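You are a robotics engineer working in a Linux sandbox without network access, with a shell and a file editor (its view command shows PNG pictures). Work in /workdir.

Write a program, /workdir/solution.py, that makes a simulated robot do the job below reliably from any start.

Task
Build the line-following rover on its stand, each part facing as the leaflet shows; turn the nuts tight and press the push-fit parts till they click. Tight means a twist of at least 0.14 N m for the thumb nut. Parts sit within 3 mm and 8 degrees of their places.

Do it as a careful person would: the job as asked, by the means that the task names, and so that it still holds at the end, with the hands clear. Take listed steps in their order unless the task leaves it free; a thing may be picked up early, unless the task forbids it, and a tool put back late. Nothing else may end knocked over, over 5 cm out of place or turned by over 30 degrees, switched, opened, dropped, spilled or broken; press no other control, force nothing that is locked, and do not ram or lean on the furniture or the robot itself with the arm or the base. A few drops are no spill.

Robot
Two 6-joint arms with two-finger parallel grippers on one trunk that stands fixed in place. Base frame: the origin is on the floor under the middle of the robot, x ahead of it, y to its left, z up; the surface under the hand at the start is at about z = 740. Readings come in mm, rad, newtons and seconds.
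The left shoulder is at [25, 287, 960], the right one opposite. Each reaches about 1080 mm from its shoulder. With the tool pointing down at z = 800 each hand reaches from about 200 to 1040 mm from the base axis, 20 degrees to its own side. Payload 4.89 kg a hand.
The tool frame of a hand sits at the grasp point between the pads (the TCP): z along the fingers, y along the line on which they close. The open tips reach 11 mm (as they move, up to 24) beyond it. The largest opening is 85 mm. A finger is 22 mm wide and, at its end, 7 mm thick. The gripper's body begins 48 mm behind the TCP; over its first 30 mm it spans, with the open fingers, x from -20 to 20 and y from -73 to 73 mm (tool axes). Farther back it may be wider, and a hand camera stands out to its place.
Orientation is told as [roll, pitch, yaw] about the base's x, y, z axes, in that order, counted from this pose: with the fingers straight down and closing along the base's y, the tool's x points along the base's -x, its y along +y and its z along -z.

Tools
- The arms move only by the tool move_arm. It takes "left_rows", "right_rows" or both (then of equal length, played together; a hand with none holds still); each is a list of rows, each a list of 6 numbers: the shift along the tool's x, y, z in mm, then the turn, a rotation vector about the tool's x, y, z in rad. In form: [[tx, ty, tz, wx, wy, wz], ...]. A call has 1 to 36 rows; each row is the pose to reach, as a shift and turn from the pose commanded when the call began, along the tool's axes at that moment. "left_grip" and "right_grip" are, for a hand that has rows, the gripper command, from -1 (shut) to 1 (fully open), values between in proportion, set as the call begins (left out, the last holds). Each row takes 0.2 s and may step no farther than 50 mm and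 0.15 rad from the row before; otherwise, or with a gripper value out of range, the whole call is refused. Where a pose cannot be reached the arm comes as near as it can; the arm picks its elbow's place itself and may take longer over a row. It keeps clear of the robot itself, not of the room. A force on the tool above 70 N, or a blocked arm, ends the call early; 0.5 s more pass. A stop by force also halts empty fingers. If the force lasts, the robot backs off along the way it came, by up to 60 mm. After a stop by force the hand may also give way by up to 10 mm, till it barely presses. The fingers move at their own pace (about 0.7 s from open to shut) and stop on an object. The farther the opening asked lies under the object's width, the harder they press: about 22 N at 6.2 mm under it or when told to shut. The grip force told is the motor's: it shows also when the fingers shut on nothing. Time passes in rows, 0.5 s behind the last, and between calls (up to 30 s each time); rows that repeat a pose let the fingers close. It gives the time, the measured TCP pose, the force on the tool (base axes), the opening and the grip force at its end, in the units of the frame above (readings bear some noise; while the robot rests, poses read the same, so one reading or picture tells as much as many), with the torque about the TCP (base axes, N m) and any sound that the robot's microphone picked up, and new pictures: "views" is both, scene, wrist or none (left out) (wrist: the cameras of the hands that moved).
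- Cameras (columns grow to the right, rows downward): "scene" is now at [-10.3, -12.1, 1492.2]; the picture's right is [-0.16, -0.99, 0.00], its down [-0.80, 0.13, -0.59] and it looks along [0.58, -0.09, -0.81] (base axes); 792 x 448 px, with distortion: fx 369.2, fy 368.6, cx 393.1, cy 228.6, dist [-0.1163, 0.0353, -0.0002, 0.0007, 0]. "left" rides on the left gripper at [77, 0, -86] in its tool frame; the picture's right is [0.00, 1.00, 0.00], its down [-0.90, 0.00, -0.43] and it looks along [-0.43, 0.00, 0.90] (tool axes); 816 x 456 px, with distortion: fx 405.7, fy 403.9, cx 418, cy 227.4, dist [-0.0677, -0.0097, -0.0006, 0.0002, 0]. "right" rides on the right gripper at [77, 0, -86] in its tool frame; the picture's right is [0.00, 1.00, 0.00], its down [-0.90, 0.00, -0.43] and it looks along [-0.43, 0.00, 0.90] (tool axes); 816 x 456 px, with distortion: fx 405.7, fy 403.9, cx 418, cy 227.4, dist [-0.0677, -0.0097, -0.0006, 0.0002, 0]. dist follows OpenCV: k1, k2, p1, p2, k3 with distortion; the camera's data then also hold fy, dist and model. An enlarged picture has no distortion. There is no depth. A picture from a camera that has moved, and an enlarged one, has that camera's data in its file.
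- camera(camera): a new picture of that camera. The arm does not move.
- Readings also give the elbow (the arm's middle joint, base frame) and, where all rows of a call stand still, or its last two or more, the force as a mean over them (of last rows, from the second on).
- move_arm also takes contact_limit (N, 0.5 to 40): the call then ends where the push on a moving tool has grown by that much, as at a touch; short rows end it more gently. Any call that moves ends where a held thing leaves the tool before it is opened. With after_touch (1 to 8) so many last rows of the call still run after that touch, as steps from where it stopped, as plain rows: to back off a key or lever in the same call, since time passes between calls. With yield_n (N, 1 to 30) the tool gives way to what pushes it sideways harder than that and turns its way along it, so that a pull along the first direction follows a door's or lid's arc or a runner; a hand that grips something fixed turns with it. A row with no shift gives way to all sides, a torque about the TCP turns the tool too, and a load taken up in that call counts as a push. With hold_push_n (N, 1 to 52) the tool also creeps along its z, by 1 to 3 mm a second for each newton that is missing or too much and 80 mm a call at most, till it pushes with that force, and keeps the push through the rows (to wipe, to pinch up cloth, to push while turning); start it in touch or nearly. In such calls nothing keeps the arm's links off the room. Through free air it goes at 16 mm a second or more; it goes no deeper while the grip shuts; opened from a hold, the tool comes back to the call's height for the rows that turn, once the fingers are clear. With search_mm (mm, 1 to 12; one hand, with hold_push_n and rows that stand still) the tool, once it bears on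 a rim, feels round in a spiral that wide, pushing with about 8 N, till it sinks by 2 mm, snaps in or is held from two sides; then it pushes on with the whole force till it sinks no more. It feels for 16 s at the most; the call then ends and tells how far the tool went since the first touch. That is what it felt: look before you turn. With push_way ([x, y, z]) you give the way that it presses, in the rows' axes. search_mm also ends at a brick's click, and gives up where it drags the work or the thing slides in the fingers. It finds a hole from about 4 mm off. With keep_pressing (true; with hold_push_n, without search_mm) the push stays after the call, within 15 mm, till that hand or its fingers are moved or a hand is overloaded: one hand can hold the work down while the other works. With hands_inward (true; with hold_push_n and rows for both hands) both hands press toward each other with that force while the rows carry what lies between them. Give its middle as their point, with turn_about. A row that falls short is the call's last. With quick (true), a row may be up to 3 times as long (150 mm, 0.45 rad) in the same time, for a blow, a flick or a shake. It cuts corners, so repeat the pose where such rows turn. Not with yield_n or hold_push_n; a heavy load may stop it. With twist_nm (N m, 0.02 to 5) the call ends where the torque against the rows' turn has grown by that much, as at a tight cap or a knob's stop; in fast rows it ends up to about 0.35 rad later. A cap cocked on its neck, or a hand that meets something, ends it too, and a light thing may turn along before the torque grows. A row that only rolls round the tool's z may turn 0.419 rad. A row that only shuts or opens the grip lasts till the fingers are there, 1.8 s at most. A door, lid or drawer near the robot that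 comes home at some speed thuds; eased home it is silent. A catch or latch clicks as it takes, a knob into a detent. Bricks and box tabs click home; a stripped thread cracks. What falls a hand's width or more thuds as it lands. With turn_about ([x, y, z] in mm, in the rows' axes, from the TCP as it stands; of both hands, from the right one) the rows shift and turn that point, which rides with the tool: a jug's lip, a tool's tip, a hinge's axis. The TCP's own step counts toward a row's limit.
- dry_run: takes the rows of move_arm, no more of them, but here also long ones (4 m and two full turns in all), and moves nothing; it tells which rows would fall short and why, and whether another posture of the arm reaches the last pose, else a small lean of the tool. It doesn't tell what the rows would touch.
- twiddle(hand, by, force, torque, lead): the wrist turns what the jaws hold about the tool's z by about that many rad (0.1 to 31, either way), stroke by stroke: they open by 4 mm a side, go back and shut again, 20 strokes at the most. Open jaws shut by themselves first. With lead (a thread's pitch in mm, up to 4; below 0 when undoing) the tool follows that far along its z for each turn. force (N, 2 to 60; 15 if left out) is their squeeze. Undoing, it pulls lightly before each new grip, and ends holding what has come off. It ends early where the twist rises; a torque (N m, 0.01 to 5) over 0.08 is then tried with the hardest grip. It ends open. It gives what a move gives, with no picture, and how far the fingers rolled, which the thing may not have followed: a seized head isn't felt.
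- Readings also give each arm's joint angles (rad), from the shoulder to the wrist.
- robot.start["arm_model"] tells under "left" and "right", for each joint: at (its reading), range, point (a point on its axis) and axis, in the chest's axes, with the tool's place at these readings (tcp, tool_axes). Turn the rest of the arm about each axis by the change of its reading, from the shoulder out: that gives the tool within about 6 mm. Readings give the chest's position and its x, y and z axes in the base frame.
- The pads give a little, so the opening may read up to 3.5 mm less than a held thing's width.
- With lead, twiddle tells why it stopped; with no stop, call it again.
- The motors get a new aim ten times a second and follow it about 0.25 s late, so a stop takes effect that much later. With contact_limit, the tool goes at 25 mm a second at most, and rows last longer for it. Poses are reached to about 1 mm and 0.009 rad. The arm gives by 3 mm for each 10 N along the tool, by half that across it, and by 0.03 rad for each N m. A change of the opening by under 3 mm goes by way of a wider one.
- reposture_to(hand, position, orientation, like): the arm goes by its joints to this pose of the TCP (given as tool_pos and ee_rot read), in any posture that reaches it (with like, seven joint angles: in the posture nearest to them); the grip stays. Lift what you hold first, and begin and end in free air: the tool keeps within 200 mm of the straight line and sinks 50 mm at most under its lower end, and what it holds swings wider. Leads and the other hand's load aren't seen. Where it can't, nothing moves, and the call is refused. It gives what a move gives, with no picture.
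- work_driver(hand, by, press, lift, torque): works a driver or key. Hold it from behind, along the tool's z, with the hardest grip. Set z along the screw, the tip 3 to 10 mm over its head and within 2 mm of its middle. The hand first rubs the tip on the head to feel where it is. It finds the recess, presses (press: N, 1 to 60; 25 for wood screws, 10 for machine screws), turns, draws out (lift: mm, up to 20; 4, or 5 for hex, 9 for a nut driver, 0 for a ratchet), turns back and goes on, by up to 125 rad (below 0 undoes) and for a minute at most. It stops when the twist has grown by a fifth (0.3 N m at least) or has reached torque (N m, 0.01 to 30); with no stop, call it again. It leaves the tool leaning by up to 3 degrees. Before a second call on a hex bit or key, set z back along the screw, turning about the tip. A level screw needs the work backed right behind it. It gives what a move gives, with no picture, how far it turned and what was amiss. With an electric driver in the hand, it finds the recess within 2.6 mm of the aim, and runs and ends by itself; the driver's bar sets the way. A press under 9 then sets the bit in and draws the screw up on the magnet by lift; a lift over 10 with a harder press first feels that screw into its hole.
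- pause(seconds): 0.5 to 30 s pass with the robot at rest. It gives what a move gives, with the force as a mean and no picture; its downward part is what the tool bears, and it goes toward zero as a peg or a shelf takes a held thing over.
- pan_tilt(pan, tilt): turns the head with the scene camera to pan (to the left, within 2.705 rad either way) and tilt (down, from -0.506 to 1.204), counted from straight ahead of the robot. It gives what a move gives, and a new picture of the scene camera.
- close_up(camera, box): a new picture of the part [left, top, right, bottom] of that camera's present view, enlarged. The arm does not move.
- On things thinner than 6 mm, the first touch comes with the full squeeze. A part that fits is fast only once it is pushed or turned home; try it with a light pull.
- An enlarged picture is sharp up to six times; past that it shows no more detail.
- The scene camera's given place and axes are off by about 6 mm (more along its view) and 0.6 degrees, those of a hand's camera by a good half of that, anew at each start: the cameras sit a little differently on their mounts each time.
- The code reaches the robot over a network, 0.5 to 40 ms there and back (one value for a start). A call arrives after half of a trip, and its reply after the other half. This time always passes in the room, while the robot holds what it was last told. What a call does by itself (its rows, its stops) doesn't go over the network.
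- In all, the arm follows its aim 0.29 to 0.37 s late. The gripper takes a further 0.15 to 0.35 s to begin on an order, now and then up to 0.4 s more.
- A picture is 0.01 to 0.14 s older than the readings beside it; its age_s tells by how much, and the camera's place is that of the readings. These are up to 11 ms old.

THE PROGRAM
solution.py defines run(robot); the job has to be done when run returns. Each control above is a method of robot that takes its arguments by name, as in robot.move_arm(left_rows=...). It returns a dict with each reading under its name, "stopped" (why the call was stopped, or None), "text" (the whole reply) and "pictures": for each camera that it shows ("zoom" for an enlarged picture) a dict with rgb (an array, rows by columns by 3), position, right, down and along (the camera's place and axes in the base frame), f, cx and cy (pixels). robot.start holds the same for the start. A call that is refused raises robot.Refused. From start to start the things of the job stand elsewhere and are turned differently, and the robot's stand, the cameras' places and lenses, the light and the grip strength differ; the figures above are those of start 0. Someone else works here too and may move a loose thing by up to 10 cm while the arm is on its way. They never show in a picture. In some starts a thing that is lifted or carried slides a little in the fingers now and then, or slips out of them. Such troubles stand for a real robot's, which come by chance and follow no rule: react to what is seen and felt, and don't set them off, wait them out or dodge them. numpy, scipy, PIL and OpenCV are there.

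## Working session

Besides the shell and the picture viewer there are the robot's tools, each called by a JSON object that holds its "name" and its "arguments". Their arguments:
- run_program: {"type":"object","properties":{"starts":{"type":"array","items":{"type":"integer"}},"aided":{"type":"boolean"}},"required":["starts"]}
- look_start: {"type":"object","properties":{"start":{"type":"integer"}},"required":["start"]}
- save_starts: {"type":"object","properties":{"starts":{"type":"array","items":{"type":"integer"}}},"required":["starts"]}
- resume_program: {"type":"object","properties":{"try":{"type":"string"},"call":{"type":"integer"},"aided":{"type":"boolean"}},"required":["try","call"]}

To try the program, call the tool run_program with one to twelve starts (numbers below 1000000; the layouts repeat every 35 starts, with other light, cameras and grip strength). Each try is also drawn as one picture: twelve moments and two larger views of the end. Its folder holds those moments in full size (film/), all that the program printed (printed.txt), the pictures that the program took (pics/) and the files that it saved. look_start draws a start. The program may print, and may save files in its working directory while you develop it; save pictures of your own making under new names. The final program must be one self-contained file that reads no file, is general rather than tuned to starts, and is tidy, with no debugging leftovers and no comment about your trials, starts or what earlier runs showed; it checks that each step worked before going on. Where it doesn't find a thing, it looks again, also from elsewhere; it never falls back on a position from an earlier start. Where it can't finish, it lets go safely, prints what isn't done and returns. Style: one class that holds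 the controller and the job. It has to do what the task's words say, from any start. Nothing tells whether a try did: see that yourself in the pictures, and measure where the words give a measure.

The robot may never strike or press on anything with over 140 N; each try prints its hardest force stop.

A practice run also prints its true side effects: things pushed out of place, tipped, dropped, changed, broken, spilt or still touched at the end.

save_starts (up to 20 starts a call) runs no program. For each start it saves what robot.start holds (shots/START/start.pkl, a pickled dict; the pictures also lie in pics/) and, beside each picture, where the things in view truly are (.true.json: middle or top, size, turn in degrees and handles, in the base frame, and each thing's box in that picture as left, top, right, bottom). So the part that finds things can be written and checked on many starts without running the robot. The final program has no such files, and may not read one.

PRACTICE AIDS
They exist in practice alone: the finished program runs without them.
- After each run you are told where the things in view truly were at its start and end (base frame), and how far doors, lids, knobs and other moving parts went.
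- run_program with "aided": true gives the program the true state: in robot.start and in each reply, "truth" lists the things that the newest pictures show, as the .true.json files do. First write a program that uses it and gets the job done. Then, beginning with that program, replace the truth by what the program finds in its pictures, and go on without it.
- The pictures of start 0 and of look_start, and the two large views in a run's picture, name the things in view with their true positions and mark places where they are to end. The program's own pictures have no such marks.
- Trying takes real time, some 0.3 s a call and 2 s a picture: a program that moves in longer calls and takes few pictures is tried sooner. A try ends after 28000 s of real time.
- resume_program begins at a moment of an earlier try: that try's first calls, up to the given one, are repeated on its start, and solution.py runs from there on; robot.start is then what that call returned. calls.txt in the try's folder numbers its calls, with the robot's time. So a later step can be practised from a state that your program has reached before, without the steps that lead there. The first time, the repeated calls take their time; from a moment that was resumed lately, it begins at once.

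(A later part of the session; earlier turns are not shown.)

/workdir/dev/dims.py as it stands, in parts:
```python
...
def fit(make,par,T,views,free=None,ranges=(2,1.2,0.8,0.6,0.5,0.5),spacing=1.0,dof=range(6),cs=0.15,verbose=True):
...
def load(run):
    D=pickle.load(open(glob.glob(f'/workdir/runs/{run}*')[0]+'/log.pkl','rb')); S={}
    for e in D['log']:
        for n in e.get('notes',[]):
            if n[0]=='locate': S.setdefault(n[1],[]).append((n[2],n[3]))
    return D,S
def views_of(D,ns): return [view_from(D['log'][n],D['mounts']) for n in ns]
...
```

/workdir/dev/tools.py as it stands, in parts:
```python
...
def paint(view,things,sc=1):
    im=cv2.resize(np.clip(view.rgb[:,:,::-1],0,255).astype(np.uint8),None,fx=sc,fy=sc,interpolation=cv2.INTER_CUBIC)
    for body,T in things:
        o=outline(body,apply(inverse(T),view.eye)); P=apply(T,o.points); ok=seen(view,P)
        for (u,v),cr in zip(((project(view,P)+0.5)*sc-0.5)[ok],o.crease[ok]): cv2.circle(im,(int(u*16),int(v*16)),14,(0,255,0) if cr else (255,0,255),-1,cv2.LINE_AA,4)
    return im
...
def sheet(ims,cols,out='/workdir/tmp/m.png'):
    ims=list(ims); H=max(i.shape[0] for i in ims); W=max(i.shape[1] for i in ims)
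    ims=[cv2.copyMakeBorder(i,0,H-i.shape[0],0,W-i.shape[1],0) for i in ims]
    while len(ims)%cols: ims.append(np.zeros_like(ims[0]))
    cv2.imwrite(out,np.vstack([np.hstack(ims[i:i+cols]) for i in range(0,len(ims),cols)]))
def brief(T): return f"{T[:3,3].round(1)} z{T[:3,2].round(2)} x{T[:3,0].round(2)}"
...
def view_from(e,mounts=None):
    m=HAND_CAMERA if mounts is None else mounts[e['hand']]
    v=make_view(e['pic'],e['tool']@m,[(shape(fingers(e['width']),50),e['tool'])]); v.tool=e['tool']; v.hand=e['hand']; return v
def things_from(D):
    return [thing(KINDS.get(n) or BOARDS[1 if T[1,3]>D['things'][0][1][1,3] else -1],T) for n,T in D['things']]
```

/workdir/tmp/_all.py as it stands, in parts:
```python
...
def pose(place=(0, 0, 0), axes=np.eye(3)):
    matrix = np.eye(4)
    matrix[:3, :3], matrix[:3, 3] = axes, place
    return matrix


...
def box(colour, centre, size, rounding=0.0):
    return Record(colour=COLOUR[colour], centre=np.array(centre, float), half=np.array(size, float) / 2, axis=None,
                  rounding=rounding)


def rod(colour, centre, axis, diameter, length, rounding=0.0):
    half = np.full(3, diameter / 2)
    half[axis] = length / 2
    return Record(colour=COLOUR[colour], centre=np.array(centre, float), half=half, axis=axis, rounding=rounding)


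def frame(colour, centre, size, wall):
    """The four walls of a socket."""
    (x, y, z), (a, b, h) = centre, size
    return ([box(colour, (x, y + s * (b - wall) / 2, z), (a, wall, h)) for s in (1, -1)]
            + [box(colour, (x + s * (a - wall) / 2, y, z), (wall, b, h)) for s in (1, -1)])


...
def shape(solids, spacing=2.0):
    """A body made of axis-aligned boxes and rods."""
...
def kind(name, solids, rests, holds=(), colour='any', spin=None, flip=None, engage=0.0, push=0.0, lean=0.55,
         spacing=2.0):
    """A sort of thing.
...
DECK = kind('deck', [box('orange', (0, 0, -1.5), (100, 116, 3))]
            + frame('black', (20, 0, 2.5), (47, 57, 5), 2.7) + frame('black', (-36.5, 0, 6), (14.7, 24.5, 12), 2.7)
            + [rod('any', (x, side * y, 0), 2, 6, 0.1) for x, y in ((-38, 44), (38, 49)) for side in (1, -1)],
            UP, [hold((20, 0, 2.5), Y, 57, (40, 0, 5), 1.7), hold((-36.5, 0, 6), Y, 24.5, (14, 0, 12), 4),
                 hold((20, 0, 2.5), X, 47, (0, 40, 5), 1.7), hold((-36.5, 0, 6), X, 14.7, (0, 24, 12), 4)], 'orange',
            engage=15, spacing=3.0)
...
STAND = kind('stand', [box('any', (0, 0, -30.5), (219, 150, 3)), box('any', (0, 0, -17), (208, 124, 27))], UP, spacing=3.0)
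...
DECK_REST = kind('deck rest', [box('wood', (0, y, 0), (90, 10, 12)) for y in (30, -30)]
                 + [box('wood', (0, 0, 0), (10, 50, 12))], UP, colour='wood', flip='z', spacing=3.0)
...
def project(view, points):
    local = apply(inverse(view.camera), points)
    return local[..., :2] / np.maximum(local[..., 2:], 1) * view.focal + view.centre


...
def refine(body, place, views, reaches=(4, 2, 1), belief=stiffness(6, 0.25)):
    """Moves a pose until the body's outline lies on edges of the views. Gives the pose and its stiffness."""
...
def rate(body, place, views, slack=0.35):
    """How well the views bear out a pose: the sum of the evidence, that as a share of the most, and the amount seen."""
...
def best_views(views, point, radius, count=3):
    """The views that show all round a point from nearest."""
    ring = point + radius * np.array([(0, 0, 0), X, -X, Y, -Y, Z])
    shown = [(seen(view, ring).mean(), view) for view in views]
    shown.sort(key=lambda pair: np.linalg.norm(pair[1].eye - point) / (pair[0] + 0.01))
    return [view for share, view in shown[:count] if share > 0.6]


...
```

View /workdir/tmp/m.png

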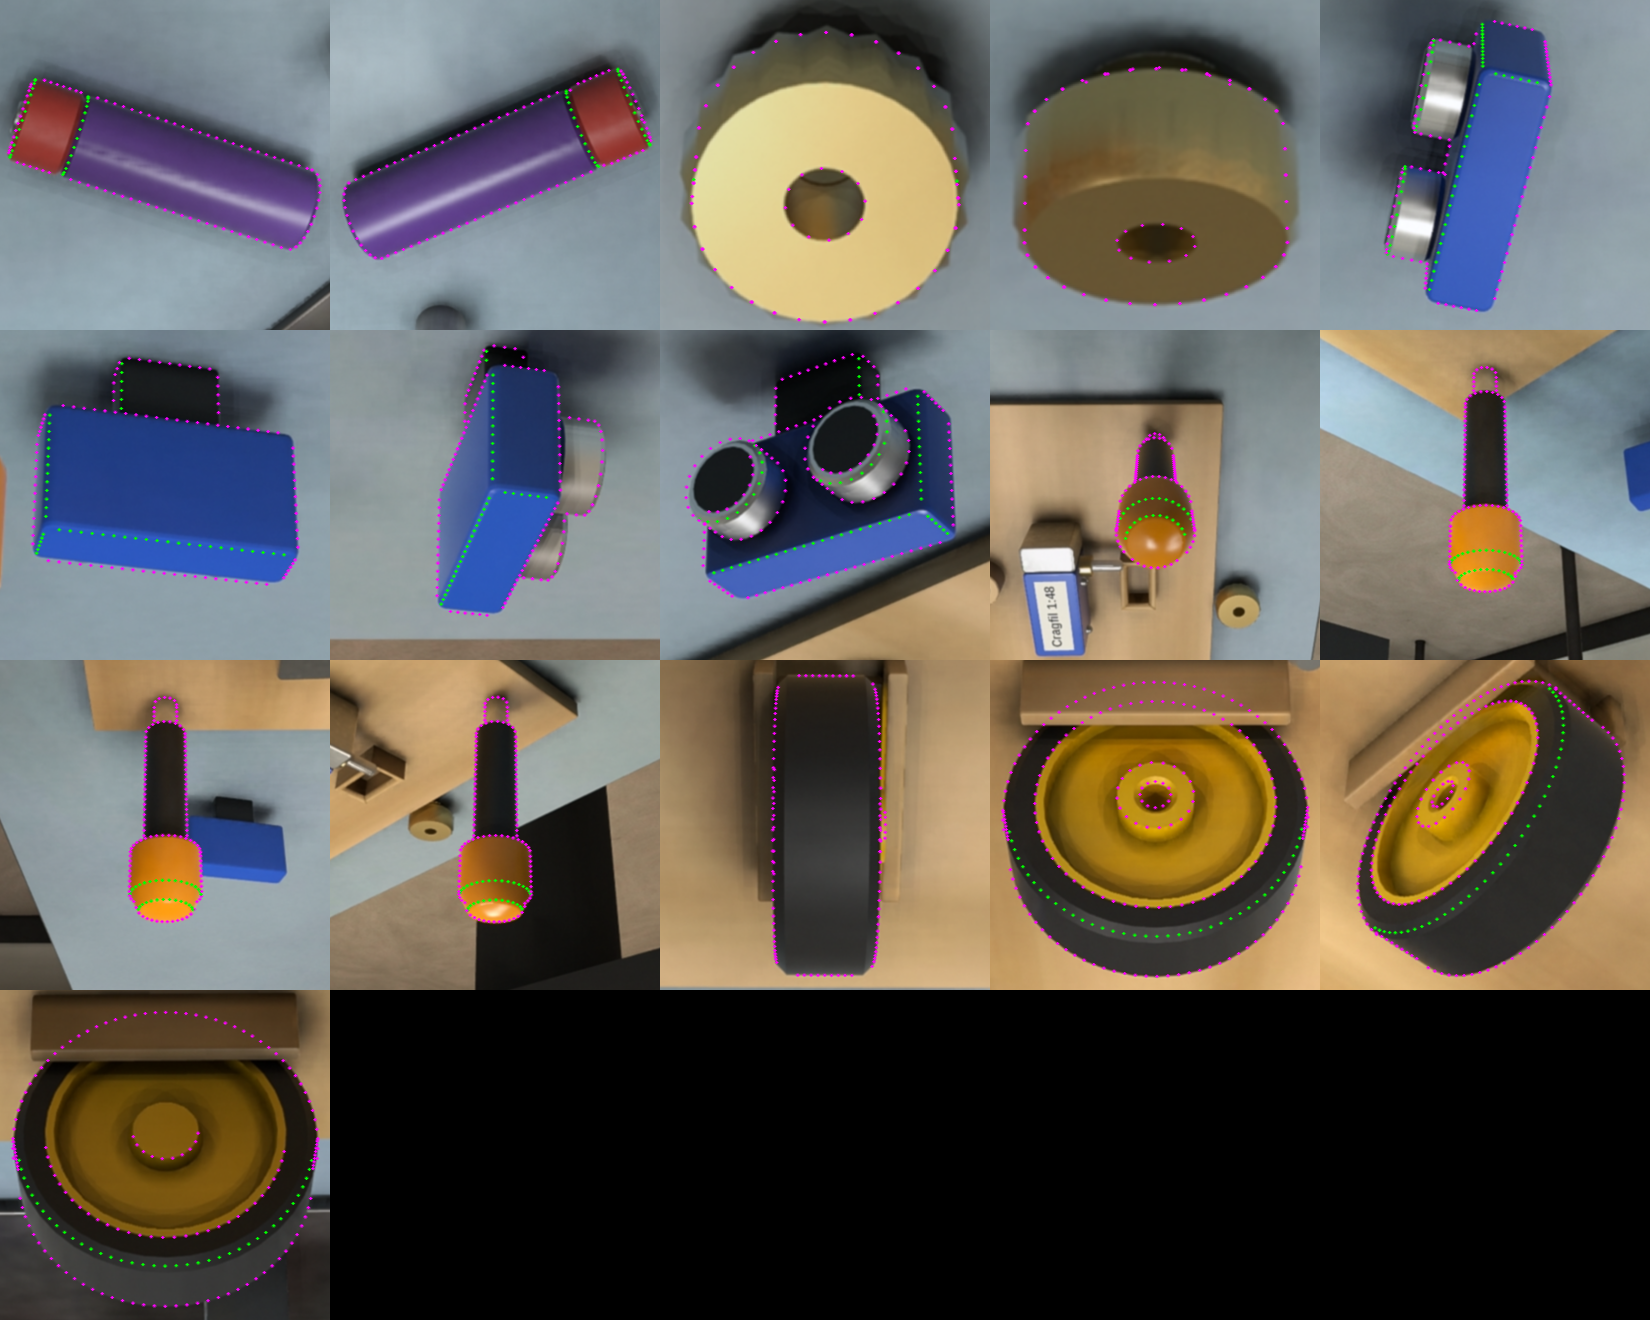

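```bash
cd /workdir; cat > tmp/t14.py <<'EOF'
exec(open('/workdir/dev/dims.py').read())
D,S=load('013'); ims=[]
def chassis(p):
    return ([box('metal',(p.px,0,-1.5),(p.L,p.W,3)),rod('black',(p.mx,0,p.mh/2),2,p.md,p.mh),rod('any',(p.mx,0,p.mh),2,p.mi,.1),box('black',(p.hx,0,p.hb/2),(p.hl,p.hw,p.hb))]
      +[box('black',(p.hx+s*(p.hl-p.ht)/2,0,p.hh/2),(p.ht,p.hw,p.hh)) for s in (1,-1)]
      +[rod('metal',(x,s*y,p.sh/2),2,p.sd,p.sh,.5) for x,y in ((p.x1,p.y1),(p.x2,p.y2)) for s in (1,-1)]
      +[so for side,col in ((1,'red'),(-1,'blue')) for so in frame('black',(p.ax,side*p.ay,p.ah/2),(p.al,p.aw,p.ah),p.at)+frame('black',(p.bx,side*p.by,p.bh/2),(p.bl,p.bw,p.bh),p.bt)
        +[box(col,(p.cx,side*p.ay,.1),(p.cl,p.cw,.1)),box('red',(p.rx,side*p.cy,p.hb+.1),(p.rl,p.rw,.1))]
        +[box('black',(x,side*(p.cy+y*p.cg),p.kh/2),(p.kl,p.kt,p.kh)) for x in (p.k1,p.k2) for y in (1,-1)]])
par=dict(px=0,L=199,W=115,mx=80,mh=12.5,md=16,mi=9,hx=-7,hb=2,hl=72.5,hw=60,ht=2.5,hh=15.7,sh=45,sd=4.8,x1=-53,y1=44,x2=23,y2=49,ax=67,ay=43,ah=5,al=63,aw=29,at=3,bx=-83,by=26,bh=6,bl=29,bw=23,bt=3,cx=66.5,cl=54,cw=20,rx=-31,cy=17,rl=12,rw=12,cg=10.5,kh=14,kl=8,kt=3,k1=-29,k2=19)
T=S['chassis'][0][0]; T[2,3]=772; vs=views_of(D,sum((ns for _,ns in S['chassis']),[]))
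par,T,v2,body=fit(chassis,par,T,vs,free=[k for k in par if k not in('px',)],spacing=2,dof=(0,1,3,4,5))
body=shape(chassis(Record(**par)),2)
sheet([paint(v2[j],[(body,T)]) for j in (0,2,4,6,9,11)],2)
EOF
python tmp/t14.py
```

```text
res 0.053 [584.8  -9.9 772. ] z[0. 0. 1.] x[ 1.  0. -0.] cam 0.37 {'px': 0.0, 'L': 199.65, 'W': 115.41, 'mx': 80.19, 'mh': 12.6, 'md': 15.52, 'mi': 8.61, 'hx': -6.94, 'hb': 2.02, 'hl': 72.47, 'hw': 59.54, 'ht': 2.72, 'hh': 15.66, 'sh': 44.76, 'sd': 4.81, 'x1': -52.99, 'y1': 44.06, 'x2': 23.11, 'y2': 49.04, 'ax': 67.12, 'ay': 43.04, 'ah': 4.92, 'al': 62.81, 'aw': 28.71, 'at': 2.67, 'bx': -83.12, 'by': 26.04, 'bh': 5.92, 'bl': 28.83, 'bw': 22.8, 'bt': 2.68, 'cx': 67.17, 'cl': 53.84, 'cw': 19.8, 'rx': -30.78, 'cy': 17.01, 'rl': 12.29, 'rw': 12.25, 'cg': 10.93, 'kh': 11.23, 'kl': 9.41, 'kt': 2.65, 'k1': -30.92, 'k2': 17.1}
```

View /workdir/tmp/m.png

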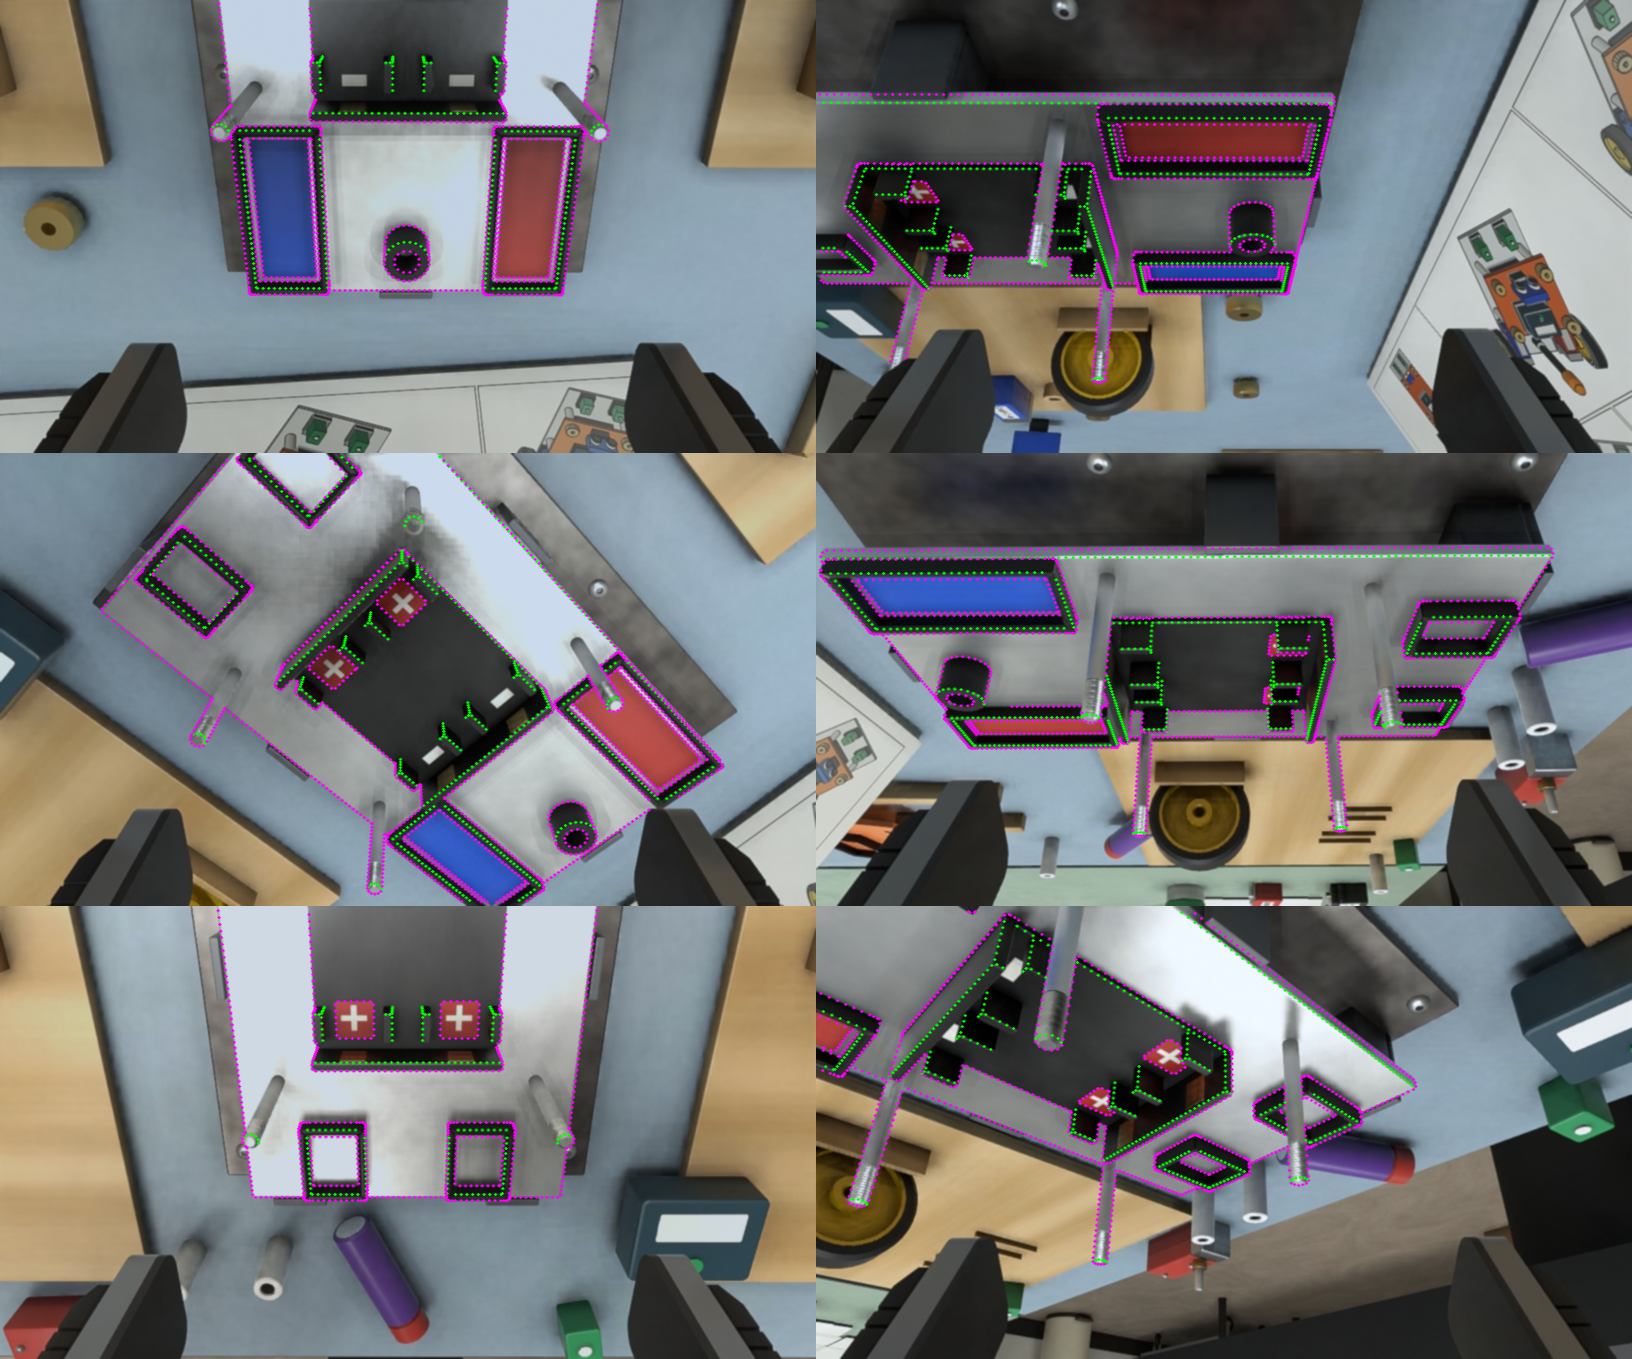

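```bash
cd /workdir; cat > tmp/t15.py <<'EOF'
exec(open('/workdir/dev/dims.py').read())
D,S=load('013'); ims=[]
def deck(p):
    return ([box('orange',(0,0,-p.t/2),(p.L,p.W,p.t))]+frame('black',(p.ax,0,p.ah/2),(p.al,p.aw,p.ah),p.at)+frame('black',(p.bx,0,p.bh/2),(p.bl,p.bw,p.bh),p.bt)
       +[rod('any',(x,s*y,0),2,p.d,.1) for x,y in ((p.x1,p.y1),(p.x2,p.y2)) for s in (1,-1)])
T,ns=S['deck'][0]; vs=views_of(D,ns); T=refine(DECK.body,T,vs)[0]
par,T,v2,body=fit(deck,dict(t=3,L=100,W=116,ax=20,ah=5,al=47,aw=57,at=2.7,bx=-36.5,bh=12,bl=14.7,bw=24.5,bt=2.7,d=6,x1=-38,y1=44,x2=38,y2=49),T,vs,spacing=2)
ims+=[paint(v2[j],[(body,T)]) for j in (0,3)]; TD=T; BD=body
T,ns=S['deck rest'][0]; vs=views_of(D,ns); T=refine(DECK_REST.body,T,vs)[0]
for v in vs: v.screens.append((BD,TD))
par,T,v2,body=fit(lambda p:[box('wood',(0,s*p.y,0),(p.L,p.w,p.h)) for s in (1,-1)]+[box('wood',(0,0,(p.h2-p.h)/2),(p.w2,2*p.y-p.w,p.h2))],dict(y=30,L=90,w=10,h=12,w2=10,h2=12),T,vs,spacing=2,ranges=(5,3,2,1,.6))
ims+=[paint(v2[j],[(body,T)]) for j in (0,3)]
D0=pickle.load(open('runs/011_start0/log.pkl','rb')); TH=things_from(D0)
vs=[view_from(e,D['mounts']) for e in D0['log'] if e['radius']==400]
for t in TH:
    if t.kind.name=='board':
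        v=min(vs,key=lambda v:np.linalg.norm(project(v,t.pose[:3,3])-v.size/2)); print(brief(t.pose)); ims.append(paint(v,[(t.body,t.pose),(STAND.body,TH[0].pose)]))
sheet(ims,2)
for t in TH: print(t.kind.name,brief(t.pose),round(rate(t.body,t.pose,best_views(vs,t.pose[:3,3],20)).share,2))
EOF
python tmp/t15.py
```

```text
res 0.059 [840.6 283.9 751.2] z[0.14 0.02 0.99] x[ 0.98  0.16 -0.14] cam 0.22 {'t': 4.07, 'L': 99.81, 'W': 115.73, 'ax': 20.01, 'ah': 5.93, 'al': 46.76, 'aw': 56.63, 'at': 2.43, 'bx': -36.04, 'bh': 11.84, 'bl': 14.5, 'bw': 24.74, 'bt': 2.37, 'd': 5.82, 'x1': -38.08, 'y1': 44.01, 'x2': 37.97, 'y2': 48.99}
res 0.037 [765.4 215.1 746.2] z[-0. -0.  1.] x[ 1.   -0.03  0.  ] cam 0.17 {'y': 30.05, 'L': 89.44, 'w': 9.61, 'h': 11.2, 'w2': 11.64, 'h2': 4.14}
[535.  234.8 747.9] z[ 0. -0.  1.] x[ 1.  0. -0.]
[ 534.7 -255.   747.6] z[ 0. -0.  1.] x[ 1.  0. -0.]
chassis [585.1 -10.1 772.3] z[-0. -0.  1.] x[1. 0. 0.] 0.52
leaflet [841.9 -95.9 865.9] z[0.57 0.02 0.82] x[ 0.82  0.09 -0.56] 0.1
stand [585.1 -10.1 772.3] z[-0. -0.  1.] x[1. 0. 0.] -0.0
board [535.  234.8 747.9] z[ 0. -0.  1.] x[ 1.  0. -0.] 0.84
board [ 534.7 -255.   747.6] z[ 0. -0.  1.] x[ 1.  0. -0.] 0.79
deck rest [765.  214.9 745.8] z[-0.01  0.    1.  ] x[ 1.   -0.03  0.01] 0.56
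deck [840.7 283.8 751.3] z[0.14 0.02 0.99] x[ 0.98  0.16 -0.15] 0.65
controller [ 460.8 -125.7  758.4] z[-0.01 -0.01  1.  ] x[1.   0.   0.01] 0.37
red motor [398.6 141.3 750.8] z[-1.   -0.04  0.09] x[ 0.04 -1.   -0.  ] 0.59
blue motor [ 495.3 -304.2  760.8] z[-0.05 -0.09  0.99] x[ 0.03 -1.   -0.09] 0.55
sonar [ 481.6 -448.4  764.2] z[-0.    0.03  1.  ] x[ 0.22  0.98 -0.03] 0.68
wheel [589.8 146.5 777.1] z[ 0.05 -0.04  1.  ] x[ 1.    0.01 -0.05] 0.74
wheel [ 589.7 -166.8  776.3] z[0.02 0.03 1.  ] x[-1.    0.01  0.02] 0.74
cell [643.6 244.5 756.5] z[ 0.24 -0.13  0.96] x[-0.48 -0.88  0.  ] 0.68
cell [426.7   0.  749. ] z[-0.02 -0.03  1.  ] x[0.91 0.42 0.03] 0.67
mast [ 451.9 -369.3  796.5] z[0.01 0.01 1.  ] x[ 1.    0.07 -0.01] 0.3
line sensor [396.1 -91.4 750.8] z[0.01 0.06 1.  ] x[ 0.97  0.22 -0.03] 0.82
line sensor [436.1 294.5 759.5] z[-0.02  0.04  1.  ] x[-0.38  0.92 -0.04] 0.61
thumb nut [ 412.7 -289.3  745.9] z[0.14 0.33 0.93] x[ 0.99 -0.05 -0.13] 0.55
thumb nut [ 554.3 -357.1  753.9] z[0.18 0.02 0.98] x[ 0.98  0.01 -0.18] 0.5
thumb nut [ 669.  -151.1  746.4] z[-0.03  0.31  0.95] x[ 1.   -0.06  0.05] 0.37
thumb nut [ 677.3 -316.4  745.3] z[-0.    0.32  0.95] x[1.   0.01 0.  ] 0.32
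spacer [451.  332.8 763.4] z[-0.01 -0.    1.  ] x[1.   0.04 0.01] 0.63
spacer [436.9  85.7 755.4] z[0.01 0.   1.  ] x[ 0.99  0.14 -0.01] 0.52
spacer [716.2 307.2 755. ] z[ 0.   -0.01  1.  ] x[ 1.    0.07 -0.  ] 0.38
spacer [437.6  94.4 759. ] z[-0.   -0.36  0.93] x[1.   0.01 0.  ] 0.22
```

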